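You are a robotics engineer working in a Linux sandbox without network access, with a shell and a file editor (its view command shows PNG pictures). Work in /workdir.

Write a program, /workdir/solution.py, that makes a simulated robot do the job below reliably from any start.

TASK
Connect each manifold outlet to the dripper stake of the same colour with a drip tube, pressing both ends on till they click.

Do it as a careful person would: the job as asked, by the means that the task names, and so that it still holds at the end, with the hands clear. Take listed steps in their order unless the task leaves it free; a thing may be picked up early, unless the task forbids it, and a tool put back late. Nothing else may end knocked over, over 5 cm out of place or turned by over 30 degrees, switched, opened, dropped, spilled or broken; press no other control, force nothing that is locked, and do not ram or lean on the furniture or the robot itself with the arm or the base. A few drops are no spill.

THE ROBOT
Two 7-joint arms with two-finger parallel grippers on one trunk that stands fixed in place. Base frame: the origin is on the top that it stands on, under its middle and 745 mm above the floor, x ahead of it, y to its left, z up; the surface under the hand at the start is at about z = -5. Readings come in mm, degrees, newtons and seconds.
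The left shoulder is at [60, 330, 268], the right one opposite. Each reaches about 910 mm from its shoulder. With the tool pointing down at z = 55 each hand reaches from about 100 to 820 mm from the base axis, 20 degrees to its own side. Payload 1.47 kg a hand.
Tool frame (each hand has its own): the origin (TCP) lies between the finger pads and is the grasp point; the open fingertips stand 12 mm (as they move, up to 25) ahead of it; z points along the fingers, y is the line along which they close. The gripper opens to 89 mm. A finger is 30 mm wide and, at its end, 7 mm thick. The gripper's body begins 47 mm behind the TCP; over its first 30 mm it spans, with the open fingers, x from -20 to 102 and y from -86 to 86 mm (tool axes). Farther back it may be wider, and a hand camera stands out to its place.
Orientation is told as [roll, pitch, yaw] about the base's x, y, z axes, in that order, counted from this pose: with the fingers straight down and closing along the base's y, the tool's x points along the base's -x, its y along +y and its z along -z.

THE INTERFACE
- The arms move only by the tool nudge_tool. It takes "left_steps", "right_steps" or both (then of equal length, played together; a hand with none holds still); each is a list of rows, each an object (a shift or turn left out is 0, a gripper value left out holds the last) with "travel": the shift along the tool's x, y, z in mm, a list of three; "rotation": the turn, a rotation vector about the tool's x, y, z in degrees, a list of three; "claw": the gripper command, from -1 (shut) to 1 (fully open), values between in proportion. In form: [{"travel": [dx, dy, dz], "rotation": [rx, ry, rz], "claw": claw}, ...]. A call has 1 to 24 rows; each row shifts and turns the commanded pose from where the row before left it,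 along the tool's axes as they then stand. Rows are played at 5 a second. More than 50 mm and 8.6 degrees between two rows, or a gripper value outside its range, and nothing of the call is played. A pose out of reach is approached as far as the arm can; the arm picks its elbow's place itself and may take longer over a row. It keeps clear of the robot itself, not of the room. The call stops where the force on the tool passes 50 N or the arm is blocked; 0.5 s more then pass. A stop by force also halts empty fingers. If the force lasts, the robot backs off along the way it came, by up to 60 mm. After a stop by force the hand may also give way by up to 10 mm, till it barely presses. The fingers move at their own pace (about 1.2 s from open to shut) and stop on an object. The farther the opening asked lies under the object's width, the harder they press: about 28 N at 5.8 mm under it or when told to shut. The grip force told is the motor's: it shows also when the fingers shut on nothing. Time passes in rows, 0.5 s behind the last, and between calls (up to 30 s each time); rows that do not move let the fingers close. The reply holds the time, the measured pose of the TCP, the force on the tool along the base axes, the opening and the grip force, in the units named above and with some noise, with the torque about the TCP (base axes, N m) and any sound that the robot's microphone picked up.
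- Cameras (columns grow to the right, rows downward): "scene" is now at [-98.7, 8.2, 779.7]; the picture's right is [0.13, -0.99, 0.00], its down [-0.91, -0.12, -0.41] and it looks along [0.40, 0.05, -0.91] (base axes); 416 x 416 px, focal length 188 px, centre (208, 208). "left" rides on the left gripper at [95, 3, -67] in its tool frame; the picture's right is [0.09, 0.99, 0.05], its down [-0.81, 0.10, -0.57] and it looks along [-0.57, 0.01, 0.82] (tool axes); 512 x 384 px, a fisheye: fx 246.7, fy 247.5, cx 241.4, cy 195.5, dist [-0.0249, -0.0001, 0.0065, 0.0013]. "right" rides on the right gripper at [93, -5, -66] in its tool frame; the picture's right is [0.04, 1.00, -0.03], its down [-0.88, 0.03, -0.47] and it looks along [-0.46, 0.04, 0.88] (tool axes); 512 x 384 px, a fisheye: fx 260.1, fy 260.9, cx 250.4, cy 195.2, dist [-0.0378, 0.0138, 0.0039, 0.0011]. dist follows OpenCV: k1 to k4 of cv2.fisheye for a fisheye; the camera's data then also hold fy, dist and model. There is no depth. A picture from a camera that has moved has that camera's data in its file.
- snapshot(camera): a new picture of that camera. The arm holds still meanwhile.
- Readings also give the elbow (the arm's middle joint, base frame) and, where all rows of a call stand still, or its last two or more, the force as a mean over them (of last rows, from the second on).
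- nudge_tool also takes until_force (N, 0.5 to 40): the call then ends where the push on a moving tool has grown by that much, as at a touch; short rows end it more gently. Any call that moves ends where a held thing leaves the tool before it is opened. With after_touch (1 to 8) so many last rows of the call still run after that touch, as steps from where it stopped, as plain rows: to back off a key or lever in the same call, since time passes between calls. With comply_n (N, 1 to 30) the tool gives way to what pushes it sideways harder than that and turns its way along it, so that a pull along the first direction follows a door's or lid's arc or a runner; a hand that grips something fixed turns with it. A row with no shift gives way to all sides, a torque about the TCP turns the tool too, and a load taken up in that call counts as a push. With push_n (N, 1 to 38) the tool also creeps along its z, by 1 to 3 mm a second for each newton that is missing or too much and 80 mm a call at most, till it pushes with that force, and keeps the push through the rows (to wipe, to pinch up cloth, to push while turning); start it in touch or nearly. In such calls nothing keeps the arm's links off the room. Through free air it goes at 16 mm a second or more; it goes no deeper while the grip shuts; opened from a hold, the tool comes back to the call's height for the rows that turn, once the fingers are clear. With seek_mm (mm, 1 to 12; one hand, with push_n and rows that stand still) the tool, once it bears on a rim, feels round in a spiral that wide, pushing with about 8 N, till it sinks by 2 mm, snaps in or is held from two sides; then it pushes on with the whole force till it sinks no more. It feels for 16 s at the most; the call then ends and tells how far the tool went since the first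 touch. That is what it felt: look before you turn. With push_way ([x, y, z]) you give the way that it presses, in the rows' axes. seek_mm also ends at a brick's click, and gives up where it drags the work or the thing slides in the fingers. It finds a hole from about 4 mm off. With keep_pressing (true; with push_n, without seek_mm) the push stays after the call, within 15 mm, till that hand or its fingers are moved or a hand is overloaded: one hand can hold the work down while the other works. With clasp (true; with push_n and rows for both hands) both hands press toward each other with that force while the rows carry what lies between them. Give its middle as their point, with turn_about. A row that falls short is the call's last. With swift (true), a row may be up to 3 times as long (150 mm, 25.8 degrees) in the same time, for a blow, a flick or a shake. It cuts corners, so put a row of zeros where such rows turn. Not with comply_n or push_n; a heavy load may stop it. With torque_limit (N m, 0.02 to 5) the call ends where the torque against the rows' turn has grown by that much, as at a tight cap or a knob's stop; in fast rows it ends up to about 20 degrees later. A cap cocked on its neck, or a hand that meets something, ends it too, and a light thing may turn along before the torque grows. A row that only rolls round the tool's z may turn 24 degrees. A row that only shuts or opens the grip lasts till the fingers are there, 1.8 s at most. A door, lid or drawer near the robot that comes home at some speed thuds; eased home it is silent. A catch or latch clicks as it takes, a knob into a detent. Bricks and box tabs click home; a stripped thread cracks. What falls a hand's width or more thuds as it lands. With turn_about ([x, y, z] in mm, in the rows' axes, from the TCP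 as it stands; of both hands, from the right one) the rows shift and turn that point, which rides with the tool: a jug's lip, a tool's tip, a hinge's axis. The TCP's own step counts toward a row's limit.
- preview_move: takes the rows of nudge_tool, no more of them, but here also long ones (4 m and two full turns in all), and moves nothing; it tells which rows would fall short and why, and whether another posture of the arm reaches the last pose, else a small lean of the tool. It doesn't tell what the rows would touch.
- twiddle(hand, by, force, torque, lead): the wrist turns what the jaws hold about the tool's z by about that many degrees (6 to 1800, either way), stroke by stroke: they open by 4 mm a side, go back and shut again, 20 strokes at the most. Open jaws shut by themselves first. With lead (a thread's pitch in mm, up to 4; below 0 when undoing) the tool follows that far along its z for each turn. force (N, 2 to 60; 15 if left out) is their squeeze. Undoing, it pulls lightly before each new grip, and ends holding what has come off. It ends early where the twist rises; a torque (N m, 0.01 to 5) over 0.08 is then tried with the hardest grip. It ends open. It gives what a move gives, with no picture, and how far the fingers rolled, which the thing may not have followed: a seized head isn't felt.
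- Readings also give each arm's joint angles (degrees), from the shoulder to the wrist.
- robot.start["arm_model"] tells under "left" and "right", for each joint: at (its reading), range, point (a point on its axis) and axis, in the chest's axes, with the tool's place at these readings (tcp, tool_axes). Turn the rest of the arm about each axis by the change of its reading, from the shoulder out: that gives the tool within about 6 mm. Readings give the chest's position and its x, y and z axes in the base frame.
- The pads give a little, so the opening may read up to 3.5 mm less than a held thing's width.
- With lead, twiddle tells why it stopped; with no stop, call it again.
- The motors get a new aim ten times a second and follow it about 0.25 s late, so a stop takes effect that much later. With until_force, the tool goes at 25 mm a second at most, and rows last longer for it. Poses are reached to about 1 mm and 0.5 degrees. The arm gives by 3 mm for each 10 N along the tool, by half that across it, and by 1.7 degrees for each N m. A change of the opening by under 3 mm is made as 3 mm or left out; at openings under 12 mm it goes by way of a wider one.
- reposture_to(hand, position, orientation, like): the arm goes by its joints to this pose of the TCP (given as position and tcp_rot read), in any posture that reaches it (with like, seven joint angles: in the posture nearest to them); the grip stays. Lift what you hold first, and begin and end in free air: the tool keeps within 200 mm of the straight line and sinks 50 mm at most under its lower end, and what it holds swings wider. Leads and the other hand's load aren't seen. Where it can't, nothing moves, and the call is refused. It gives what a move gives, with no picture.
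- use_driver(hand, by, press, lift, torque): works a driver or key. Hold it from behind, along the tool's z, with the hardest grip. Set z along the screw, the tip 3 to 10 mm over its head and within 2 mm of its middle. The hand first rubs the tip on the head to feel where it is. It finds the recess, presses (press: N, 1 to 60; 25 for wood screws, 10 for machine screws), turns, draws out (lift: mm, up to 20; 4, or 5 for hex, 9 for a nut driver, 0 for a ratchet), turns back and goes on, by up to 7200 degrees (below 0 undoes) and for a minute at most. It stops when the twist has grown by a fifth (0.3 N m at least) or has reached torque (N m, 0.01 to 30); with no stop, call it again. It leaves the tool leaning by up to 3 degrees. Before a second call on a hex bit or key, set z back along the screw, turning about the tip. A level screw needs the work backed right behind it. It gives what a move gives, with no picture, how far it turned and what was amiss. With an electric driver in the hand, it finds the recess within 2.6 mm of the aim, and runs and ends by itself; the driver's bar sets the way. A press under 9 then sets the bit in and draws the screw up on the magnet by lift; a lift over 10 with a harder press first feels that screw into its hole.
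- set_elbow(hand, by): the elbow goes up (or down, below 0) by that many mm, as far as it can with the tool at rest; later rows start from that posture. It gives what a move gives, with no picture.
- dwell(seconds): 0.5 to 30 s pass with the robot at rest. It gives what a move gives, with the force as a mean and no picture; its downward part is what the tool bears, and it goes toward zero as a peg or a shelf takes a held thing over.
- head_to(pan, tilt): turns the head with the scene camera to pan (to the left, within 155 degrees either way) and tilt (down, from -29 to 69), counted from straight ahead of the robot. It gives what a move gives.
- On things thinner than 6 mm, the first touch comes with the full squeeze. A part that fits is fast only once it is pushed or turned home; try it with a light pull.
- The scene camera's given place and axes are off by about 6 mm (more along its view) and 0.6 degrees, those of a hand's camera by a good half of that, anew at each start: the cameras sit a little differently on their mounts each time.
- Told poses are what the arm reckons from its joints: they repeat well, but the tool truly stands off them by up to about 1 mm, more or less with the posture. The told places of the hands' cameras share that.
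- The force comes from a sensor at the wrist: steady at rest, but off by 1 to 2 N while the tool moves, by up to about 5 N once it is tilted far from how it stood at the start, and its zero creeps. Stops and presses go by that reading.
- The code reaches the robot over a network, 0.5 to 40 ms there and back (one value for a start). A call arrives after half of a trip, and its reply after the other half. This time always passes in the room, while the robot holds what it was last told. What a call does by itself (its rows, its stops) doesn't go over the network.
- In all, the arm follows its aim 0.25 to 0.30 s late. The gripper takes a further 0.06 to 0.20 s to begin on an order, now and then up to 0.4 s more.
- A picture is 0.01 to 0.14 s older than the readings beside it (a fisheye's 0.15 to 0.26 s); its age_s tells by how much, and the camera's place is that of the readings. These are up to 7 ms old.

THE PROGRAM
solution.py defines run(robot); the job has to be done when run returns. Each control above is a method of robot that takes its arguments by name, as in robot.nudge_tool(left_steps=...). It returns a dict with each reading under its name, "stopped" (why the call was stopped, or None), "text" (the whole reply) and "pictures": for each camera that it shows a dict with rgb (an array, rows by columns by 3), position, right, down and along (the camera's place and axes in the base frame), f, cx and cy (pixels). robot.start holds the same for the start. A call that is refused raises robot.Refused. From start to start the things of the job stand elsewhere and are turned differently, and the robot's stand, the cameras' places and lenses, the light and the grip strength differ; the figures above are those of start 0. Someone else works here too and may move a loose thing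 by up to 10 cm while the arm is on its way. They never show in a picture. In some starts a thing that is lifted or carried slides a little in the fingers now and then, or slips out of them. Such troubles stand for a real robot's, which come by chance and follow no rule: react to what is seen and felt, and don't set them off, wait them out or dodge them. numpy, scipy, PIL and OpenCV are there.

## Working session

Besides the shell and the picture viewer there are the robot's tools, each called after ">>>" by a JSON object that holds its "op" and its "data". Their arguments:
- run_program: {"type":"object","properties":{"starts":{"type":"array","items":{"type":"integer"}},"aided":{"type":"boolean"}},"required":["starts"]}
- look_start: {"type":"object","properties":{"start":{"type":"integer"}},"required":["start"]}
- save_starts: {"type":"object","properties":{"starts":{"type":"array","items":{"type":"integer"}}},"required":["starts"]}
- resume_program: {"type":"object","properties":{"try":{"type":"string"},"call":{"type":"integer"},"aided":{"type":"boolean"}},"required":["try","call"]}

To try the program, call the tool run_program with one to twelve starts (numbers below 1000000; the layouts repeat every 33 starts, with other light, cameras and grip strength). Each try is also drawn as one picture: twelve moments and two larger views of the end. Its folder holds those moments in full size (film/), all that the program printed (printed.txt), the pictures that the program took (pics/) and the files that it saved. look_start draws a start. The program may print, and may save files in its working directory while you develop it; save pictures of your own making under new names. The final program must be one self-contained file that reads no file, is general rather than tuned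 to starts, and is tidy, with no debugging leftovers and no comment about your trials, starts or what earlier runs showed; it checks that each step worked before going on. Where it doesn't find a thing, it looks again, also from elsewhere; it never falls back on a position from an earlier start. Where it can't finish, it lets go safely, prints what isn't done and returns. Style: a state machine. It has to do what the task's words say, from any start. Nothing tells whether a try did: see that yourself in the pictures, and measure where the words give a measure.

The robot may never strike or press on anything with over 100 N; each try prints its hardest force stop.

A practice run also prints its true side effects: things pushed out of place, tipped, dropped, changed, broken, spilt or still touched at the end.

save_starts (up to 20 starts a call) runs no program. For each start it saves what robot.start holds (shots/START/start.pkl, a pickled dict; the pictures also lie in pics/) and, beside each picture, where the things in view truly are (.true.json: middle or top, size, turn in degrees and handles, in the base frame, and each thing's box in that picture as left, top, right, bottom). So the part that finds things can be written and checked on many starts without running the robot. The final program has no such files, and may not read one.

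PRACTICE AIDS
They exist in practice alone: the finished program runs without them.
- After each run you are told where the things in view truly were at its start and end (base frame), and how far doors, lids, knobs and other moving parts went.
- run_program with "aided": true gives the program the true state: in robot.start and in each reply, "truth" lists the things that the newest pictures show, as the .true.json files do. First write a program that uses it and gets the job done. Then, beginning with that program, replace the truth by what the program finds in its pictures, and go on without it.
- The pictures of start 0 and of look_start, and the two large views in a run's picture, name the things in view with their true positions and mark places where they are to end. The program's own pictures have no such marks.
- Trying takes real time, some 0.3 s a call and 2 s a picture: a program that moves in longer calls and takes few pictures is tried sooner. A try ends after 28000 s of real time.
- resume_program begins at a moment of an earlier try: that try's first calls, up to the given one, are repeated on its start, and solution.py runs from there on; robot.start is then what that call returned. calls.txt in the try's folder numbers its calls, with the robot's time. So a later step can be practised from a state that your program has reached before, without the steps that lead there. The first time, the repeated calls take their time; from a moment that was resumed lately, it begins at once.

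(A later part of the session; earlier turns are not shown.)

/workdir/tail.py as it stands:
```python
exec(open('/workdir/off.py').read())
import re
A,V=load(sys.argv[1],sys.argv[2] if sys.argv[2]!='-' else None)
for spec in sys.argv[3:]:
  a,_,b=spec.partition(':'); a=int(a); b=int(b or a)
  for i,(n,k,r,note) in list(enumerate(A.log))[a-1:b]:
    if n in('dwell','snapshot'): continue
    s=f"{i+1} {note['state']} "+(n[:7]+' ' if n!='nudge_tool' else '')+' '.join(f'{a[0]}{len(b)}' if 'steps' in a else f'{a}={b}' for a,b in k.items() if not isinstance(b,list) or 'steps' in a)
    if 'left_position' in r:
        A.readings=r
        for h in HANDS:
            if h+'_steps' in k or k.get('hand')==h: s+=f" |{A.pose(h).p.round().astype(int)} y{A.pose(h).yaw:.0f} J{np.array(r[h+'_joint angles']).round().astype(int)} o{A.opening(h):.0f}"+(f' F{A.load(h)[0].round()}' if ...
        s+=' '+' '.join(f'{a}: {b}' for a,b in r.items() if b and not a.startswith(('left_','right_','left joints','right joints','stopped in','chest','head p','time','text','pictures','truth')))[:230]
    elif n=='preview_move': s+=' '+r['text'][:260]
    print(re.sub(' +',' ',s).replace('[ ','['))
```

View /workdir/v/a.png

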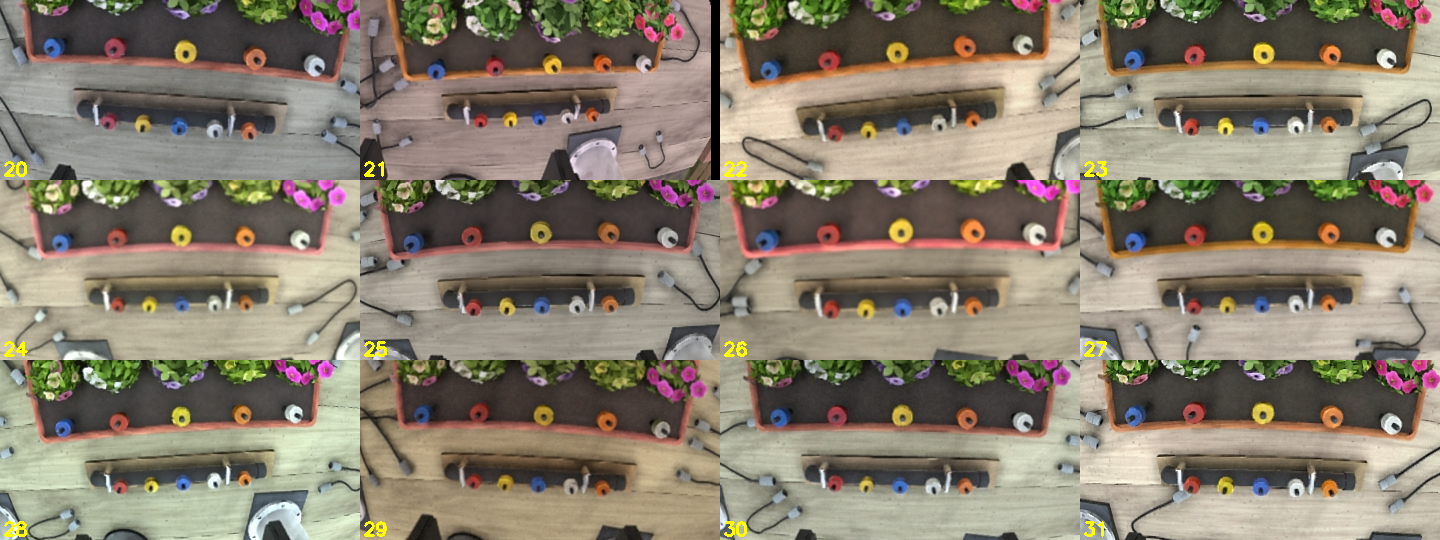

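>>> {"op": "run_program", "data": {"starts": [21,54,87,28,61,57,59,64,149,37,42,52], "aided": true}}

```text
start 21: the program ran to its end; ended at 508 s after 498 calls; force stops 0; side effects: drip tube b was dropped, not set down; picture: runs/040_start21/film.png
truly, at the start (base frame, mm): drip tube middle [149.0, 165.0, -2.0]; tube connector middle [224.0, 133.0, 1.0], turned 54.0 degrees; tube connector middle [178.0, 84.0, 0.0], turned 22.0 degrees; drip tube middle [306.0, 130.0, -4.0]; tube connector middle [314.0, 43.0, 0.0], turned 25.0 degrees; tube connector middle [355.0, 58.0, 0.0], turned -162.0 degrees; drip tube middle [341.0, 119.0, 3.0]; tube connector middle [425.0, 59.0, 1.0], turned 49.0 degrees; tube connector middle [420.0, 155.0, 1.0], turned 81.0 degrees; drip tube middle [-10.0, -557.0, -4.0]; tube connector middle [43.0, -486.0, 0.0], turned -50.0 degrees; tube connector middle [77.0, -532.0, 0.0], turned -58.0 degrees; drip tube middle [325.0, -535.0, -4.0]; tube connector middle [303.0, -436.0, 0.0], turned 169.0 degrees; white daisy plant middle [702.0, 291.0, 152.0], turned -6.0 degrees
truly, at the end (base frame, mm): drip tube middle [149.0, 165.0, -2.0]; tube connector middle [224.0, 133.0, 1.0], turned 54.0 degrees; tube connector middle [178.0, 84.0, 0.0], turned 22.0 degrees; drip tube middle [306.0, 130.0, -4.0]; tube connector middle [314.0, 43.0, 0.0], turned 20.0 degrees; tube connector middle [356.0, 58.0, 0.0], turned 20.0 degrees; drip tube middle [581.0, -225.0, -1.0]; tube connector middle [492.0, -180.0, 2.0], turned 168.0 degrees; tube connector middle [580.0, -132.0, 1.0], turned -137.0 degrees; drip tube middle [-10.0, -557.0, -4.0]; tube connector middle [43.0, -486.0, 0.0], turned -50.0 degrees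; tube connector middle [77.0, -532.0, 0.0], turned -58.0 degrees; drip tube middle [325.0, -535.0, -4.0]; tube connector middle [303.0, -436.0, 0.0], turned 169.0 degrees; tube connector middle [407.0, -483.0, 0.0], turned -27.0 degrees; lobelia plant middle [597.0, -761.0, 112.0], turned -6.0 degrees
93 take: the hanging connector is out of reach
148 bring: stopped in row 2 (left hand): the arm was blocked (arm near the other arm); the commanded pose is now the measured one
175 bring: the ports are out of reach
188 lay_down: the left hand fell short of [604.  16.  63.]
202 lay_down: the left hand fell short of [604.  16.  63.]
210 reposture refused left
217 lay_down: the left hand fell short of [604.  16.  63.]
231 lay_down: the left hand fell short of [604.  16.  63.]
239 reposture refused left
246 lay_down: the left hand fell short of [604.  16.  63.]
260 lay_down: the left hand fell short of [604.  16.  63.]
274 lay_down: the left hand fell short of [604.  16.  63.]
288 lay_down: the left hand fell short of [604.  16.  63.]
302 lay_down: the left hand fell short of [604.  16.  63.]
316 lay_down: the left hand fell short of [604.  16.  63.]
324 reposture refused left
331 lay_down: the left hand fell short of [604.  16.  63.]
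345 lay_down: the left hand fell short of [604.  16.  63.]
359 lay_down: the left hand fell short of [604.  16.  63.]
373 lay_down: the left hand fell short of [604.  16.  63.]
387 lay_down: the left hand fell short of [604.  16.  63.]
401 lay_down: the left hand fell short of [604.  16.  63.]
409 reposture refused left
416 lay_down: the left hand fell short of [604.  16.  63.]
430 lay_down: the left hand fell short of [604.  16.  63.]
444 lay_down: the left hand fell short of [604.  16.  63.]
458 lay_down: the left hand fell short of [604.  16.  63.]
472 lay_down: the left hand fell short of [604.  16.  63.]
486 lay_down: the left hand fell short of [604.  16.  63.]
493 give_up: the left hand fell short of [604.  16.  63.]
494 Not done: stake 1 from the left is not connected to its outlet.
494 Not done: stake 2 from the left is not connected to its outlet.
494 Not done: stake 3 from the left is not connected to its outlet.
494 Not done: stake 4 from the left is not connected to its outlet.
494 Not done: stake 5 from the left is not connected to its outlet.
calls 494 real 1116 cpu 13

start 54: the program ran to its end; ended at 903 s after 845 calls; force stops 0; side effects: none; picture: runs/040_start54/film.png
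truly, at the start (base frame, mm): drip tube middle [149.0, 165.0, -2.0]; tube connector middle [224.0, 133.0, 1.0], turned 54.0 degrees; tube connector middle [178.0, 84.0, 0.0], turned 22.0 degrees; drip tube middle [306.0, 130.0, -4.0]; tube connector middle [314.0, 43.0, 0.0], turned 25.0 degrees; tube connector middle [355.0, 58.0, 0.0], turned -162.0 degrees; drip tube middle [341.0, 119.0, 3.0]; tube connector middle [425.0, 59.0, 1.0], turned 49.0 degrees; tube connector middle [420.0, 155.0, 1.0], turned 81.0 degrees; drip tube middle [-10.0, -557.0, -4.0]; tube connector middle [43.0, -486.0, 0.0], turned -50.0 degrees; tube connector middle [77.0, -532.0, 0.0], turned -58.0 degrees; drip tube middle [325.0, -535.0, -4.0]; tube connector middle [303.0, -436.0, 0.0], turned 169.0 degrees
truly, at the end (base frame, mm): drip tube middle [293.0, -159.0, 164.0]; tube connector middle [351.0, -201.0, 107.0], turned 89.0 degrees; tube connector middle [239.0, -140.0, 66.0], turned 58.0 degrees; drip tube middle [288.0, -114.0, 159.0]; tube connector middle [359.0, -127.0, 107.0], turned 91.0 degrees; tube connector middle [244.0, -90.0, 66.0], turned 65.0 degrees; drip tube middle [279.0, -273.0, 166.0]; tube connector middle [224.0, -289.0, 66.0], turned -161.0 degrees; tube connector middle [344.0, -276.0, 107.0], turned -72.0 degrees; drip tube middle [291.0, -120.0, 154.0]; tube connector middle [366.0, -52.0, 107.0], turned 83.0 degrees; tube connector middle [234.0, -189.0, 66.0], turned 47.0 degrees; drip tube middle [271.0, -293.0, 160.0]; tube connector middle [229.0, -239.0, 66.0], turned 178.0 degrees; tube connector middle [337.0, -350.0, 107.0], turned -87.0 degrees; lobelia plant middle [597.0, -761.0, 112.0], turned -6.0 degrees
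145 bring: stopped in row 2 (left hand): the arm was blocked (arm near the other arm); the commanded pose is now the measured one
525 reposture refused right
844 Each outlet is connected to its stake.
calls 844 real 1853 cpu 28

start 87: the program ran to its end; ended at 1028 s after 966 calls; force stops 0; side effects: none; picture: runs/040_start87/film.png
truly, at the start (base frame, mm): drip tube middle [148.0, 165.0, -2.0]; tube connector middle [224.0, 133.0, 1.0], turned 54.0 degrees; tube connector middle [178.0, 84.0, 0.0], turned 22.0 degrees; drip tube middle [306.0, 131.0, -4.0]; tube connector middle [314.0, 43.0, 0.0], turned 25.0 degrees; tube connector middle [355.0, 58.0, 0.0], turned -162.0 degrees; drip tube middle [341.0, 119.0, 3.0]; tube connector middle [425.0, 59.0, 1.0], turned 49.0 degrees; tube connector middle [420.0, 156.0, 1.0], turned 81.0 degrees; drip tube middle [-10.0, -557.0, -4.0]; tube connector middle [43.0, -486.0, 0.0], turned -50.0 degrees; tube connector middle [77.0, -532.0, 0.0], turned -58.0 degrees; drip tube middle [325.0, -535.0, -4.0]; tube connector middle [303.0, -436.0, 0.0], turned 169.0 degrees; white daisy plant middle [702.0, 291.0, 152.0], turned -6.0 degrees; white daisy nursery pot middle [705.0, 296.0, 53.0], turned -99.0 degrees
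truly, at the end (base frame, mm): drip tube middle [294.0, -158.0, 163.0]; tube connector middle [351.0, -201.0, 107.0], turned 51.0 degrees; tube connector middle [240.0, -140.0, 66.0], turned 18.0 degrees; drip tube middle [287.0, -98.0, 162.0]; tube connector middle [359.0, -126.0, 107.0], turned 93.0 degrees; tube connector middle [244.0, -90.0, 66.0], turned 75.0 degrees; drip tube middle [280.0, -278.0, 165.0]; tube connector middle [224.0, -289.0, 66.0], turned 165.0 degrees; tube connector middle [344.0, -275.0, 107.0], turned -102.0 degrees; drip tube middle [294.0, -119.0, 154.0]; tube connector middle [367.0, -52.0, 107.0], turned 81.0 degrees; tube connector middle [234.0, -189.0, 66.0], turned 44.0 degrees; drip tube middle [271.0, -294.0, 160.0]; tube connector middle [229.0, -239.0, 66.0], turned 178.0 degrees; tube connector middle [337.0, -350.0, 107.0], turned -90.0 degrees; lobelia plant middle [598.0, -760.0, 112.0], turned -6.0 degrees
143 seat: stopped in row 1 (left hand): the arm was blocked (arm near the other arm); the commanded pose is now the measured one
481 take: the right hand has lost its connector
532 take: the hanging connector is out of reach
966 Each outlet is connected to its stake.
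calls 966 real 2114 cpu 34

start 28: the program ran to its end; ended at 1012 s after 905 calls; force stops 0; side effects: none; picture: runs/040_start28/film.png
truly, at the start (base frame, mm): drip tube middle [41.0, 189.0, 0.0]; tube connector middle [64.0, 110.0, 4.0], turned -133.0 degrees; tube connector middle [95.0, 119.0, 4.0], turned -159.0 degrees; drip tube middle [276.0, 306.0, 0.0]; tube connector middle [241.0, 224.0, 4.0], turned -164.0 degrees; tube connector middle [308.0, 222.0, 4.0], turned 169.0 degrees; drip tube middle [476.0, 192.0, 0.0]; tube connector middle [383.0, 156.0, 4.0], turned -52.0 degrees; tube connector middle [486.0, 91.0, 4.0], turned 170.0 degrees; drip tube middle [164.0, -523.0, 0.0]; tube connector middle [150.0, -437.0, 4.0], turned -157.0 degrees; tube connector middle [200.0, -448.0, 4.0], turned 170.0 degrees; drip tube middle [509.0, -389.0, 0.0]; tube connector middle [414.0, -396.0, 4.0], turned -106.0 degrees; tube connector middle [469.0, -293.0, 4.0], turned 34.0 degrees; white daisy plant middle [586.0, 428.0, 155.0], turned 3.0 degrees
truly, at the end (base frame, mm): drip tube middle [248.0, -42.0, 158.0]; tube connector middle [197.0, -119.0, 69.0], turned -83.0 degrees; tube connector middle [306.0, 37.0, 110.0], turned -63.0 degrees; drip tube middle [250.0, -206.0, 168.0]; tube connector middle [202.0, -219.0, 69.0], turned -78.0 degrees; tube connector middle [319.0, -187.0, 110.0], turned -34.0 degrees; drip tube middle [247.0, -66.0, 160.0]; tube connector middle [194.0, -69.0, 69.0], turned -77.0 degrees; tube connector middle [314.0, -112.0, 110.0], turned -62.0 degrees; drip tube middle [244.0, -222.0, 161.0]; tube connector middle [200.0, -169.0, 69.0], turned -96.0 degrees; tube connector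 middle [323.0, -262.0, 110.0], turned -98.0 degrees; drip tube middle [234.0, -29.0, 165.0]; tube connector middle [192.0, -19.0, 69.0], turned -68.0 degrees; tube connector middle [310.0, -37.0, 110.0], turned -68.0 degrees; white daisy plant middle [586.0, 428.0, 155.0], turned 3.0 degrees
202 reposture refused right
587 take: the left hand has lost its connector
904 Each outlet is connected to its stake.
calls 904 real 1985 cpu 30

start 61: the program ran to its end; ended at 1185 s after 1068 calls; force stops 0; side effects: none; picture: runs/040_start61/film.png
truly, at the start (base frame, mm): drip tube middle [41.0, 189.0, 0.0]; tube connector middle [64.0, 110.0, 4.0], turned -133.0 degrees; tube connector middle [95.0, 119.0, 4.0], turned -159.0 degrees; drip tube middle [276.0, 306.0, 0.0]; tube connector middle [241.0, 224.0, 4.0], turned -164.0 degrees; tube connector middle [308.0, 222.0, 4.0], turned 169.0 degrees; drip tube middle [476.0, 192.0, 0.0]; tube connector middle [383.0, 156.0, 4.0], turned -52.0 degrees; tube connector middle [486.0, 91.0, 4.0], turned 170.0 degrees; drip tube middle [164.0, -523.0, 0.0]; tube connector middle [150.0, -437.0, 4.0], turned -157.0 degrees; tube connector middle [200.0, -448.0, 4.0], turned 170.0 degrees; drip tube middle [509.0, -389.0, 0.0]; tube connector middle [414.0, -396.0, 4.0], turned -106.0 degrees; tube connector middle [469.0, -293.0, 4.0], turned 34.0 degrees; white daisy plant middle [586.0, 428.0, 155.0], turned 3.0 degrees
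truly, at the end (base frame, mm): drip tube middle [250.0, -48.0, 158.0]; tube connector middle [307.0, 37.0, 110.0], turned 90.0 degrees; tube connector middle [197.0, -119.0, 69.0], turned 64.0 degrees; drip tube middle [258.0, -204.0, 163.0]; tube connector middle [199.0, -168.0, 69.0], turned -99.0 degrees; tube connector middle [323.0, -262.0, 110.0], turned -74.0 degrees; drip tube middle [252.0, -198.0, 165.0]; tube connector middle [202.0, -218.0, 69.0], turned 156.0 degrees; tube connector middle [318.0, -187.0, 110.0], turned -116.0 degrees; drip tube middle [243.0, -2.0, 161.0]; tube connector middle [310.0, -37.0, 110.0], turned 85.0 degrees; tube connector middle [191.0, -19.0, 69.0], turned 53.0 degrees; drip tube middle [245.0, -73.0, 160.0]; tube connector middle [194.0, -69.0, 69.0], turned -65.0 degrees; tube connector middle [314.0, -112.0, 110.0], turned -65.0 degrees; white daisy plant middle [586.0, 428.0, 155.0], turned 3.0 degrees
98 take: the hanging connector is not where it was seen
146 take: the hanging connector is out of reach
172 take: the hanging connector is out of reach
197 take: the hanging connector is out of reach
213 # laid right 8.2 45 30.0
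299 bring: the left hand fell short of [ 315. -180.  153.]
580 take: the hanging connector is not where it was seen
1068 Each outlet is connected to its stake.
calls 1068 real 2343 cpu 44

start 57: the program ran to its end; ended at 934 s after 873 calls; force stops 0; side effects: none; picture: runs/040_start57/film.png
truly, at the start (base frame, mm): drip tube middle [146.0, 458.0, -2.0]; tube connector middle [157.0, 370.0, 2.0], turned 179.0 degrees; tube connector middle [212.0, 395.0, 2.0], turned -152.0 degrees; drip tube middle [367.0, 452.0, -3.0]; tube connector middle [264.0, 451.0, 2.0], turned -74.0 degrees; tube connector middle [341.0, 356.0, 2.0], turned 145.0 degrees; drip tube middle [516.0, 350.0, -2.0]; tube connector middle [585.0, 295.0, 2.0], turned 87.0 degrees; tube connector middle [606.0, 343.0, 2.0], turned -113.0 degrees; drip tube middle [203.0, -211.0, -3.0]; tube connector middle [115.0, -177.0, 2.0], turned -132.0 degrees; tube connector middle [195.0, -113.0, 2.0], turned -172.0 degrees; drip tube middle [366.0, -317.0, -2.0]; tube connector middle [347.0, -224.0, 2.0], turned 23.0 degrees; tube connector middle [411.0, -250.0, 2.0], turned -14.0 degrees
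truly, at the end (base frame, mm): drip tube middle [285.0, -6.0, 161.0]; tube connector middle [354.0, -51.0, 107.0], turned 72.0 degrees; tube connector middle [241.0, 55.0, 67.0], turned 87.0 degrees; drip tube middle [306.0, 168.0, 155.0]; tube connector middle [369.0, 249.0, 107.0], turned 96.0 degrees; tube connector middle [244.0, 105.0, 66.0], turned 94.0 degrees; drip tube middle [292.0, 183.0, 164.0]; tube connector middle [365.0, 174.0, 107.0], turned 96.0 degrees; tube connector middle [248.0, 205.0, 66.0], turned 132.0 degrees; drip tube middle [287.0, -2.0, 162.0]; tube connector middle [239.0, 5.0, 67.0], turned -91.0 degrees; tube connector middle [358.0, 25.0, 108.0], turned -113.0 degrees; drip tube middle [287.0, 93.0, 127.0]; tube connector middle [246.0, 155.0, 66.0], turned -36.0 degrees; tube connector middle [361.0, 99.0, 107.0], turned -104.0 degrees; lobelia plant middle [636.0, -447.0, 113.0], turned -3.0 degrees
242 take: the left hand has lost its connector
862 # doubt right
873 Each outlet is connected to its stake.
calls 873 real 1836 cpu 30

start 59: the program ran to its end; ended at 1031 s after 1007 calls; force stops 0; side effects: none; picture: runs/040_start59/film.png
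truly, at the start (base frame, mm): drip tube middle [134.0, 179.0, 2.0]; tube connector middle [147.0, 96.0, 7.0], turned -157.0 degrees; tube connector middle [168.0, 98.0, 7.0], turned 17.0 degrees; drip tube middle [190.0, 151.0, 6.0]; tube connector middle [240.0, 65.0, 7.0], turned 39.0 degrees; tube connector middle [284.0, 156.0, 7.0], turned 74.0 degrees; drip tube middle [455.0, 165.0, 2.0]; tube connector middle [470.0, 72.0, 7.0], turned 25.0 degrees; tube connector middle [525.0, 110.0, 7.0], turned 36.0 degrees; drip tube middle [419.0, -473.0, 4.0]; tube connector middle [328.0, -474.0, 7.0], turned 72.0 degrees; tube connector middle [369.0, -389.0, 8.0], turned 4.0 degrees; drip tube middle [451.0, -439.0, 2.0]; tube connector middle [514.0, -381.0, 7.0], turned 88.0 degrees; tube connector middle [531.0, -408.0, 7.0], turned 116.0 degrees
truly, at the end (base frame, mm): drip tube middle [261.0, -63.0, 169.0]; tube connector middle [215.0, -81.0, 73.0], turned -164.0 degrees; tube connector middle [336.0, -77.0, 115.0], turned -100.0 degrees; drip tube middle [320.0, -247.0, 169.0]; tube connector middle [251.0, -227.0, 73.0], turned -173.0 degrees; tube connector middle [389.0, -295.0, 115.0], turned -87.0 degrees; drip tube middle [307.0, -245.0, 174.0]; tube connector middle [263.0, -275.0, 73.0], turned -9.0 degrees; tube connector middle [372.0, -223.0, 115.0], turned -34.0 degrees; drip tube middle [285.0, -141.0, 173.0]; tube connector middle [228.0, -129.0, 73.0], turned -94.0 degrees; tube connector middle [354.0, -150.0, 115.0], turned -73.0 degrees; drip tube middle [271.0, -91.0, 162.0]; tube connector middle [318.0, -4.0, 115.0], turned 114.0 degrees; tube connector middle [239.0, -178.0, 73.0], turned 61.0 degrees; white daisy plant middle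 [519.0, 431.0, 158.0], turned 14.0 degrees
133 take: the hanging connector is not where it was seen
646 # parted left [157.5  97.6   6.9] 0.0
670 # parted left [157.3  99.3   6.9] 18.0
1007 Each outlet is connected to its stake.
calls 1007 real 2210 cpu 35

start 64: the program ran to its end; ended at 1275 s after 1313 calls; force stops 0; side effects: none; picture: runs/040_start64/film.png
truly, at the start (base frame, mm): drip tube middle [102.0, 160.0, -6.0]; tube connector middle [70.0, 63.0, -1.0], turned -1.0 degrees; tube connector middle [185.0, 103.0, -1.0], turned -145.0 degrees; drip tube middle [323.0, 350.0, -6.0]; tube connector middle [274.0, 276.0, -1.0], turned 48.0 degrees; tube connector middle [316.0, 262.0, -1.0], turned 139.0 degrees; drip tube middle [460.0, 274.0, -6.0]; tube connector middle [500.0, 192.0, -1.0], turned 54.0 degrees; tube connector middle [538.0, 234.0, -1.0], turned -147.0 degrees; drip tube middle [298.0, -328.0, -6.0]; tube connector middle [216.0, -288.0, -1.0], turned -135.0 degrees; tube connector middle [262.0, -248.0, -1.0], turned 47.0 degrees; drip tube middle [597.0, -162.0, -6.0]; tube connector middle [508.0, -150.0, -1.0], turned -118.0 degrees; tube connector middle [539.0, -91.0, -1.0], turned 59.0 degrees; white daisy plant middle [608.0, 533.0, 149.0], turned 6.0 degrees
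truly, at the end (base frame, mm): drip tube middle [310.0, -111.0, 161.0]; tube connector middle [249.0, -79.0, 65.0], turned -102.0 degrees; tube connector middle [376.0, -167.0, 107.0], turned -103.0 degrees; drip tube middle [279.0, 83.0, 160.0]; tube connector middle [234.0, 70.0, 65.0], turned -106.0 degrees; tube connector middle [354.0, 57.0, 107.0], turned -58.0 degrees; drip tube middle [296.0, 14.0, 163.0]; tube connector middle [239.0, 20.0, 65.0], turned -65.0 degrees; tube connector middle [361.0, -18.0, 106.0], turned -56.0 degrees; drip tube middle [301.0, -123.0, 164.0]; tube connector middle [254.0, -129.0, 65.0], turned -107.0 degrees; tube connector middle [369.0, -92.0, 107.0], turned -109.0 degrees; drip tube middle [287.0, 52.0, 154.0]; tube connector middle [347.0, 131.0, 106.0], turned 106.0 degrees; tube connector middle [244.0, -30.0, 65.0], turned 97.0 degrees; white daisy plant middle [608.0, 533.0, 149.0], turned 6.0 degrees
730 approach: the tube is not to be had where it was seen
824 find_tube: no loose tube is to be had
901 find_tube: no loose tube is to be had
970 find_tube: no loose tube is to be had
1057 # laid left 2.8 0 45.0
1114 # parted left [588.3 115.6   0.4] 0.0
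1313 Each outlet is connected to its stake.
calls 1313 real 2177 cpu 42

start 149: the program ran to its end; ended at 1483 s after 1371 calls; force stops 0; side effects: none; picture: runs/040_start149/film.png
truly, at the start (base frame, mm): drip tube middle [112.0, 199.0, 4.0]; tube connector middle [130.0, 107.0, 8.0], turned 29.0 degrees; tube connector middle [191.0, 154.0, 8.0], turned -149.0 degrees; drip tube middle [316.0, 174.0, 4.0]; tube connector middle [235.0, 124.0, 8.0], turned -31.0 degrees; tube connector middle [319.0, 78.0, 8.0], turned 157.0 degrees; drip tube middle [551.0, 109.0, 4.0]; tube connector middle [503.0, 32.0, 8.0], turned -14.0 degrees; tube connector middle [548.0, 27.0, 8.0], turned -34.0 degrees; drip tube middle [316.0, -479.0, 4.0]; tube connector middle [292.0, -399.0, 8.0], turned 4.0 degrees; tube connector middle [318.0, -392.0, 8.0], turned -180.0 degrees; drip tube middle [544.0, -429.0, 4.0]; tube connector middle [522.0, -341.0, 8.0], turned 175.0 degrees; tube connector middle [579.0, -349.0, 8.0], turned 2.0 degrees
truly, at the end (base frame, mm): drip tube middle [292.0, -258.0, 168.0]; tube connector middle [360.0, -225.0, 114.0], turned 118.0 degrees; tube connector middle [243.0, -257.0, 73.0], turned 40.0 degrees; drip tube middle [274.0, -63.0, 169.0]; tube connector middle [351.0, -75.0, 114.0], turned 99.0 degrees; tube connector middle [232.0, -58.0, 73.0], turned 66.0 degrees; drip tube middle [288.0, -129.0, 170.0]; tube connector middle [235.0, -108.0, 73.0], turned -146.0 degrees; tube connector middle [355.0, -151.0, 114.0], turned -104.0 degrees; drip tube middle [285.0, -83.0, 160.0]; tube connector middle [237.0, -157.0, 73.0], turned -137.0 degrees; tube connector middle [346.0, -1.0, 114.0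], turned -91.0 degrees; drip tube middle [293.0, -257.0, 167.0]; tube connector middle [241.0, -207.0, 73.0], turned -157.0 degrees; tube connector middle [364.0, -300.0, 114.0], turned -115.0 degrees; white daisy plant middle [623.0, 391.0, 159.0], turned 3.0 degrees
131 bring: stopped in row 22 (left hand): the arm was blocked (arm near the other arm); the commanded pose is now the measured one
158 bring: the ports are out of reach
173 # laid left 8.2 45 15.0
752 seat: the connector did not find its barb
798 take: the hanging connector is out of reach
822 take: the hanging connector is out of reach
1178 # parted right [ 304.5 -393.8    7.6] -18.0
1371 Each outlet is connected to its stake.
calls 1371 real 2979 cpu 45

start 37: the program ran to its end; ended at 876 s after 823 calls; force stops 0; side effects: none; picture: runs/040_start37/film.png
truly, at the start (base frame, mm): drip tube middle [301.0, 396.0, -1.0]; tube connector middle [274.0, 313.0, 3.0], turned 0.0 degrees; tube connector middle [319.0, 310.0, 3.0], turned 175.0 degrees; drip tube middle [370.0, 355.0, -1.0]; tube connector middle [339.0, 256.0, 3.0], turned -7.0 degrees; tube connector middle [457.0, 306.0, 3.0], turned -138.0 degrees; drip tube middle [688.0, 247.0, -1.0]; tube connector middle [600.0, 204.0, 3.0], turned -41.0 degrees; tube connector middle [683.0, 151.0, 3.0], turned 154.0 degrees; drip tube middle [334.0, -353.0, -1.0]; tube connector middle [241.0, -320.0, 3.0], turned -124.0 degrees; tube connector middle [320.0, -261.0, 3.0], turned 29.0 degrees; drip tube middle [442.0, -362.0, -1.0]; tube connector middle [404.0, -272.0, 3.0], turned -175.0 degrees; tube connector middle [485.0, -285.0, 3.0], turned 1.0 degrees
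truly, at the end (base frame, mm): drip tube middle [323.0, 84.0, 158.0]; tube connector middle [261.0, 16.0, 68.0], turned -98.0 degrees; tube connector middle [390.0, 157.0, 109.0], turned -66.0 degrees; drip tube middle [317.0, 63.0, 160.0]; tube connector middle [265.0, 66.0, 68.0], turned -90.0 degrees; tube connector middle [379.0, 7.0, 109.0], turned -68.0 degrees; drip tube middle [312.0, 100.0, 166.0]; tube connector middle [385.0, 82.0, 109.0], turned 92.0 degrees; tube connector middle [269.0, 116.0, 68.0], turned 84.0 degrees; drip tube middle [307.0, -83.0, 164.0]; tube connector middle [258.0, -34.0, 68.0], turned -103.0 degrees; tube connector middle [368.0, -142.0, 109.0], turned -119.0 degrees; drip tube middle [300.0, -83.0, 166.0]; tube connector middle [254.0, -84.0, 68.0], turned -125.0 degrees; tube connector middle [374.0, -68.0, 109.0], turned -124.0 degrees; lobelia plant middle [639.0, -546.0, 115.0], turned -4.0 degrees
823 Each outlet is connected to its stake.
calls 823 real 1824 cpu 26

start 42: the program ran to its end; ended at 905 s after 840 calls; force stops 0; side effects: none; picture: runs/040_start42/film.png
truly, at the start (base frame, mm): drip tube middle [184.0, 200.0, 6.0]; tube connector middle [93.0, 245.0, 6.0], turned -168.0 degrees; tube connector middle [126.0, 109.0, 6.0], turned 172.0 degrees; drip tube middle [208.0, 183.0, 1.0]; tube connector middle [193.0, 99.0, 6.0], turned -162.0 degrees; tube connector middle [257.0, 103.0, 6.0], turned -152.0 degrees; drip tube middle [443.0, 238.0, 1.0]; tube connector middle [467.0, 144.0, 6.0], turned -158.0 degrees; tube connector middle [518.0, 195.0, 6.0], turned -132.0 degrees; drip tube middle [204.0, -476.0, 1.0]; tube connector middle [210.0, -377.0, 6.0],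 turned 166.0 degrees; tube connector middle [290.0, -439.0, 6.0], turned -49.0 degrees; drip tube middle [492.0, -482.0, 1.0]; tube connector middle [430.0, -412.0, 6.0], turned -155.0 degrees; tube connector middle [500.0, -392.0, 6.0], turned 12.0 degrees
truly, at the end (base frame, mm): drip tube middle [282.0, -15.0, 162.0]; tube connector middle [244.0, -98.0, 72.0], turned -125.0 degrees; tube connector middle [336.0, 69.0, 114.0], turned -78.0 degrees; drip tube middle [318.0, -171.0, 168.0]; tube connector middle [252.0, -148.0, 72.0], turned -124.0 degrees; tube connector middle [384.0, -227.0, 114.0], turned -99.0 degrees; drip tube middle [273.0, 17.0, 167.0]; tube connector middle [228.0, 0.0, 72.0], turned -75.0 degrees; tube connector middle [348.0, -5.0, 114.0], turned -52.0 degrees; drip tube middle [291.0, -72.0, 171.0]; tube connector middle [236.0, -49.0, 72.0], turned -80.0 degrees; tube connector middle [360.0, -79.0, 114.0], turned -109.0 degrees; drip tube middle [306.0, -184.0, 172.0]; tube connector middle [260.0, -197.0, 72.0], turned -120.0 degrees; tube connector middle [372.0, -153.0, 114.0], turned -106.0 degrees; white daisy plant middle [571.0, 487.0, 156.0], turned 9.0 degrees
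840 Each outlet is connected to its stake.
calls 840 real 1775 cpu 29

start 52: the program ran to its end; ended at 909 s after 813 calls; force stops 0; side effects: none; picture: runs/040_start52/film.png
truly, at the start (base frame, mm): drip tube middle [218.0, 235.0, 1.0]; tube connector middle [134.0, 179.0, 5.0], turned -39.0 degrees; tube connector middle [242.0, 140.0, 5.0], turned 175.0 degrees; drip tube middle [367.0, 219.0, 1.0]; tube connector middle [312.0, 145.0, 5.0], turned -19.0 degrees; tube connector middle [382.0, 129.0, 5.0], turned 171.0 degrees; drip tube middle [420.0, 226.0, 3.0]; tube connector middle [408.0, 137.0, 6.0], turned -6.0 degrees; tube connector middle [462.0, 148.0, 5.0], turned 11.0 degrees; drip tube middle [259.0, -405.0, 1.0]; tube connector middle [247.0, -321.0, 5.0], turned -3.0 degrees; tube connector middle [294.0, -323.0, 5.0], turned -4.0 degrees; drip tube middle [476.0, -408.0, 1.0]; tube connector middle [394.0, -393.0, 5.0], turned 64.0 degrees; tube connector middle [404.0, -355.0, 5.0], turned 73.0 degrees; white daisy plant middle [677.0, 416.0, 156.0], turned -1.0 degrees
truly, at the end (base frame, mm): drip tube middle [306.0, -29.0, 161.0]; tube connector middle [255.0, -105.0, 71.0], turned -107.0 degrees; tube connector middle [374.0, 44.0, 112.0], turned -67.0 degrees; drip tube middle [307.0, -82.0, 169.0]; tube connector middle [373.0, -106.0, 112.0], turned 101.0 degrees; tube connector middle [255.0, -55.0, 71.0], turned 88.0 degrees; drip tube middle [302.0, 3.0, 165.0]; tube connector middle [256.0, -5.0, 71.0], turned -110.0 degrees; tube connector middle [373.0, -31.0, 112.0], turned -66.0 degrees; drip tube middle [301.0, -196.0, 170.0]; tube connector middle [254.0, -205.0, 71.0], turned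 -150.0 degrees; tube connector middle [372.0, -181.0, 112.0], turned -123.0 degrees; drip tube middle [310.0, -191.0, 166.0]; tube connector middle [371.0, -256.0, 112.0], turned 87.0 degrees; tube connector middle [254.0, -155.0, 71.0], turned 61.0 degrees; lobelia plant middle [668.0, -640.0, 117.0], turned -1.0 degrees
813 Each outlet is connected to its stake.
calls 813 real 1812 cpu 26
```

```bash
cd /workdir && ls && wc -l src/* && cat mkfinal.sh build.sh && python tail.py 40 21 140:205
```

```text
__pycache__
build.sh
cal14.pkl
dev.py
e.py
e1.py
e10.py
e11.py
e12.py
e13.py
e14.py
e2.py
e3.py
e4.py
e5.py
e6.py
e7.py
e8.py
e9.py
ed.py
eres.py
final_v7.py
held23.pkl
held27.pkl
last.sh
lib0.py
mkfinal.sh
mkres.py
mont.py
off.py
pics
runs
shots
show.py
solution.py
src
src_v1
src_v2
src_v3
src_v4
src_v5
src_v6
src_v7
start0
t.py
t1.py
t10.py
t11.py
t12.py
t13.py
t14.py
t15.py
t16.py
t17.py
t18.py
t19.py
t2.py
t20.py
t21.py
t22.py
t23.py
t24.py
t25.py
t26.py
t27.py
t28.py
t29.py
t3.py
t30.py
t31.py
t32.py
t33.py
t34.py
t35.py
t36.py
t4.py
t40.py
t41.py
t42.py
t43.py
t44.py
t45.py
t5.py
t6.py
t7.py
t8.py
t9.py
tail.py
v
  111 src/a_geometry.py
  276 src/b_vision.py
  198 src/c_connectors.py
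  151 src/d_arms.py
  244 src/e_grips.py
  636 src/f_job.py
 1616 total
#!/bin/bash
cat src/*.py | grep -v '# dbg$' > solution.py
python -m pyflakes solution.py 2>/dev/null; awk 'length>120{print FILENAME":"FNR": "length}' solution.py; python -c "import solution"; wc -l solution.py
#!/bin/bash
cd /workdir; cat src/*.py "$@" dev.py > solution.py; python3 -m py_compile solution.py && wc -l solution.py
140 take l1 |[586 -161 144] y-265 J[18 54 18 68 48 62 98] o64 
141 take l1 |[586 -161 144] y-265 J[18 54 18 68 49 61 98] o16 
146 bring preview l6 r6 every row is in reach
147 bring l22 r22 |[342 -266 174] y-258 J[36 26 33 118 22 -4 140] o16 |[220 -280 135] y-251 J[176 107 -95 166 44 97 -109] o16 
148 bring l3 r3 |[341 -267 175] y-258 J[36 26 33 118 22 -4 140] o16 |[220 -280 134] y-251 J[176 109 -95 166 45 98 -110] o16 stopped: stopped in row 2 (left hand): the arm was blocked (arm near the other arm); the commanded pose is now the measured one right hand out of reach, approached as far as the arm can: row 2 (row 2: joint 1, 2 at its end (1 is a
150 take_back r6 l6 |[341 -267 274] y-258 J[39 14 27 114 21 11 146] o16 |[220 -280 273] y-251 J[159 102 -126 155 18 97 -120] o16 stops so far: 1
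151 take_back r11 l11 |[560 -110 273] y-258 J[-21 35 67 105 -2 26 135] o16 |[441 -122 274] y-251 J[121 58 -98 111 13 80 -95] o16 stops so far: 1
152 bring preview l5 r5 right hand would fall short: row 4, 5 (row 4: joint 1, 2 at its end (1 is at the shoulder); short by 46.0 mm and 0.0 degrees; another posture of the arm reaches the last pose)
153 bring preview l4 r4 right hand would fall short: row 3, 4 (row 3: joint 1, 2 at its end (1 is at the shoulder); short by 46.0 mm and 0.0 degrees; another posture of the arm reaches the last pose)
154 bring preview l4 r4 right hand would fall short: row 3, 4 (row 3: joint 1, 2 at its end (1 is at the shoulder); short by 46.0 mm and 0.0 degrees; another posture of the arm reaches the last pose)
155 bring preview l5 r5 right hand would fall short: row 4, 5 (row 4: joint 1, 2 at its end (1 is at the shoulder); short by 136.0 mm and 0.0 degrees; another posture of the arm reaches the last pose)
156 bring preview l4 r4 right hand would fall short: row 3, 4 (row 3: joint 1, 2 at its end (1 is at the shoulder); short by 136.0 mm and 0.0 degrees; another posture of the arm reaches the last pose)
157 bring preview l4 r4 right hand would fall short: row 3, 4 (row 3: joint 1, 2 at its end (1 is at the shoulder); short by 136.0 mm and 0.0 degrees; another posture of the arm reaches the last pose)
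158 bring preview l5 r5 right hand would fall short: row 4, 5 (row 4: joint 1, 2 at its end (1 is at the shoulder); short by 46.0 mm and 0.0 degrees; another posture of the arm reaches the last pose)
159 bring preview l4 r4 right hand would fall short: row 3, 4 (row 3: joint 1, 2 at its end (1 is at the shoulder); short by 46.0 mm and 0.0 degrees; another posture of the arm reaches the last pose)
160 bring preview l4 r4 right hand would fall short: row 3, 4 (row 3: joint 1, 2 at its end (1 is at the shoulder); short by 46.0 mm and 0.0 degrees; another posture of the arm reaches the last pose)
161 bring preview l5 r5 right hand would fall short: row 4, 5 (row 4: joint 1, 2 at its end (1 is at the shoulder); short by 136.0 mm and 0.0 degrees; another posture of the arm reaches the last pose)
162 bring preview l4 r4 right hand would fall short: row 3, 4 (row 3: joint 1, 2 at its end (1 is at the shoulder); short by 136.0 mm and 0.0 degrees; another posture of the arm reaches the last pose)
163 bring preview l4 r4 right hand would fall short: row 3, 4 (row 3: joint 1, 2 at its end (1 is at the shoulder); short by 136.0 mm and 0.0 degrees; another posture of the arm reaches the last pose)
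164 bring preview l5 r5 right hand would fall short: row 3, 4, 5 (row 3: joint 1, 2 at its end (1 is at the shoulder); short by 23.0 mm and 3.0 degrees; another posture of the arm reaches the last pose)
165 bring preview l4 r4 right hand would fall short: row 2, 3, 4 (row 2: joint 1, 2 at its end (1 is at the shoulder); short by 23.0 mm and 2.0 degrees; another posture of the arm reaches the last pose)
166 bring preview l4 r4 right hand would fall short: row 2, 3, 4 (row 2: joint 1, 2 at its end (1 is at the shoulder); short by 33.0 mm and 0.0 degrees; another posture of the arm reaches the last pose)
167 bring preview l5 r5 right hand would fall short: row 3, 4, 5 (row 3: joint 1, 2 at its end (1 is at the shoulder); short by 23.0 mm and 3.0 degrees; another posture of the arm reaches the last pose)
168 bring preview l4 r4 right hand would fall short: row 2, 3, 4 (row 2: joint 1, 2 at its end (1 is at the shoulder); short by 23.0 mm and 2.0 degrees; another posture of the arm reaches the last pose)
169 bring preview l4 r4 right hand would fall short: row 2, 3, 4 (row 2: joint 1, 2 at its end (1 is at the shoulder); short by 33.0 mm and 0.0 degrees; another posture of the arm reaches the last pose)
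170 bring preview l5 r5 right hand would fall short: row 3, 4, 5 (row 3: joint 1, 2 at its end (1 is at the shoulder); short by 55.0 mm and 13.0 degrees; no clear posture reaches the last pose from here; it does with the tool turned by [-10.0, 3.0, -11.0] degrees about the base axes)
171 bring preview l4 r4 right hand would fall short: row 2, 3, 4 (row 2: joint 1, 2 at its end (1 is at the shoulder); short by 57.0 mm and 9.0 degrees; no clear posture reaches the last pose from here; it does with the tool turned by [-10.0, 3.0, -11.0] degrees about the base axes)
172 bring preview l5 r5 right hand would fall short: row 3, 4, 5 (row 3: joint 1, 2, 4 at its end (1 is at the shoulder); short by 71.0 mm and 0.0 degrees; no clear posture reaches the last pose from here; it does with the tool turned by [-10.0, 3.0, -11.0] degrees about the base axe
173 bring preview l5 r5 right hand would fall short: row 3, 4, 5 (row 3: joint 1, 2 at its end (1 is at the shoulder); short by 55.0 mm and 13.0 degrees; no clear posture reaches the last pose from here; it does with the tool turned by [-10.0, 3.0, -11.0] degrees about the base axes)
174 bring preview l4 r4 right hand would fall short: row 2, 3, 4 (row 2: joint 1, 2 at its end (1 is at the shoulder); short by 57.0 mm and 9.0 degrees; no clear posture reaches the last pose from here; it does with the tool turned by [-10.0, 3.0, -11.0] degrees about the base axes)
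175 bring preview l5 r5 right hand would fall short: row 3, 4, 5 (row 3: joint 1, 2, 4 at its end (1 is at the shoulder); short by 71.0 mm and 0.0 degrees; no clear posture reaches the last pose from here; it does with the tool turned by [-10.0, 3.0, -11.0] degrees about the base axe
177 let_go l1 |[563 -72 274] y-258 J[-30 34 72 109 1 26 130] o16 stops so far: 1
178 let_go r1 |[440 -122 274] y-251 J[121 58 -99 112 13 79 -95] o60 stops so far: 1
179 let_go r2 |[427 -175 292] y-251 J[127 58 -107 121 11 76 -99] o60 stops so far: 1
180 lay_down r1 |[427 -175 313] y-251 J[127 57 -108 118 9 78 -100] o60 stops so far: 1
181 lay_down repostu hand=right |[390 -552 313] y0 J[-45 -22 6 127 10 68 -42] o60 stops so far: 1
182 lay_down l1 |[565 -70 313] y-258 J[-32 32 75 105 1 32 132] o16 stops so far: 1
183 lay_down repostu hand=left |[390 150 313] y-0 J[31 -27 0 131 -6 68 33] o16 stops so far: 1
184 lay_down preview l7 left hand would fall short: row 3, 4, 5, 6, 7 (row 3: the arm is stretched; short by 63.0 mm and 18.0 degrees; no clear posture reaches the last pose from here; it does with the tool turned by [-1.0, -11.0, -11.0] degrees about the base axes)
185 lay_down preview l7 left hand would fall short: row 3, 4, 5 (row 3: the arm is stretched; short by 52.0 mm and 14.0 degrees; another posture of the arm reaches the last pose)
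186 lay_down preview l6 left hand would fall short: row 2, 3, 4 (row 2: the arm is stretched; short by 32.0 mm and 8.0 degrees; another posture of the arm reaches the last pose)
187 lay_down preview l7 left hand would fall short: row 4 (row 4: the arm is stretched; short by 18.0 mm and 0.0 degrees; another posture of the arm reaches the last pose)
188 lay_down l24 |[578 -124 235] y-276 J[40 58 6 28 -6 94 126] o16 left hand out of reach, approached as far as the arm can: row 18 (row 18: the arm is stretched; short by 18.0 mm and 0.0 degrees) stops so far: 1
190 recover r1 |[390 -552 313] y0 J[-45 -22 6 127 9 68 -42] o60 stops so far: 1
191 recover preview r2 every row is in reach
192 recover r1 |[390 -552 313] y0 J[-45 -22 6 127 9 68 -42] o60 stops so far: 1
193 recover repostu hand=right |[390 -552 313] y0 J[-45 -22 6 127 9 68 -42] o60 stops so far: 1
194 lay_down r1 |[390 -552 313] y0 J[-45 -22 6 127 9 68 -42] o60 stops so far: 1
195 lay_down repostu hand=right |[390 -552 313] y0 J[-45 -22 6 127 9 68 -42] o60 stops so far: 1
196 lay_down l2 |[577 -123 240] y-276 J[40 58 6 27 -6 95 126] o16 left hand out of reach, approached as far as the arm can: row 1 (row 1: the arm is stretched; short by 34.0 mm and 0.0 degrees) stops so far: 1
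197 lay_down repostu hand=left |[390 150 313] y-0 J[33 -27 -1 131 -6 68 34] o16 stops so far: 1
198 lay_down preview l7 left hand would fall short: row 3, 4, 5, 6, 7 (row 3: the arm is stretched; short by 64.0 mm and 18.0 degrees; no clear posture reaches the last pose from here; it does with the tool turned by [-1.0, -11.0, -11.0] degrees about the base axes)
199 lay_down preview l7 left hand would fall short: row 3, 4, 5, 6 (row 3: the arm is stretched; short by 52.0 mm and 14.0 degrees; another posture of the arm reaches the last pose)
200 lay_down preview l6 left hand would fall short: row 2, 3, 4 (row 2: the arm is stretched; short by 33.0 mm and 8.0 degrees; another posture of the arm reaches the last pose)
201 lay_down preview l7 left hand would fall short: row 4 (row 4: the arm is stretched; short by 12.0 mm and 0.0 degrees; another posture of the arm reaches the last pose)
202 lay_down l24 |[583 -123 230] y-276 J[40 62 4 20 -4 97 126] o16 left hand out of reach, approached as far as the arm can: row 18 (row 18: the arm is stretched; short by 11.0 mm and 0.0 degrees) stops so far: 1
204 recover r1 |[390 -552 313] y0 J[-45 -22 6 127 9 68 -42] o60 stops so far: 1
205 recover preview r2 every row is in reach
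```

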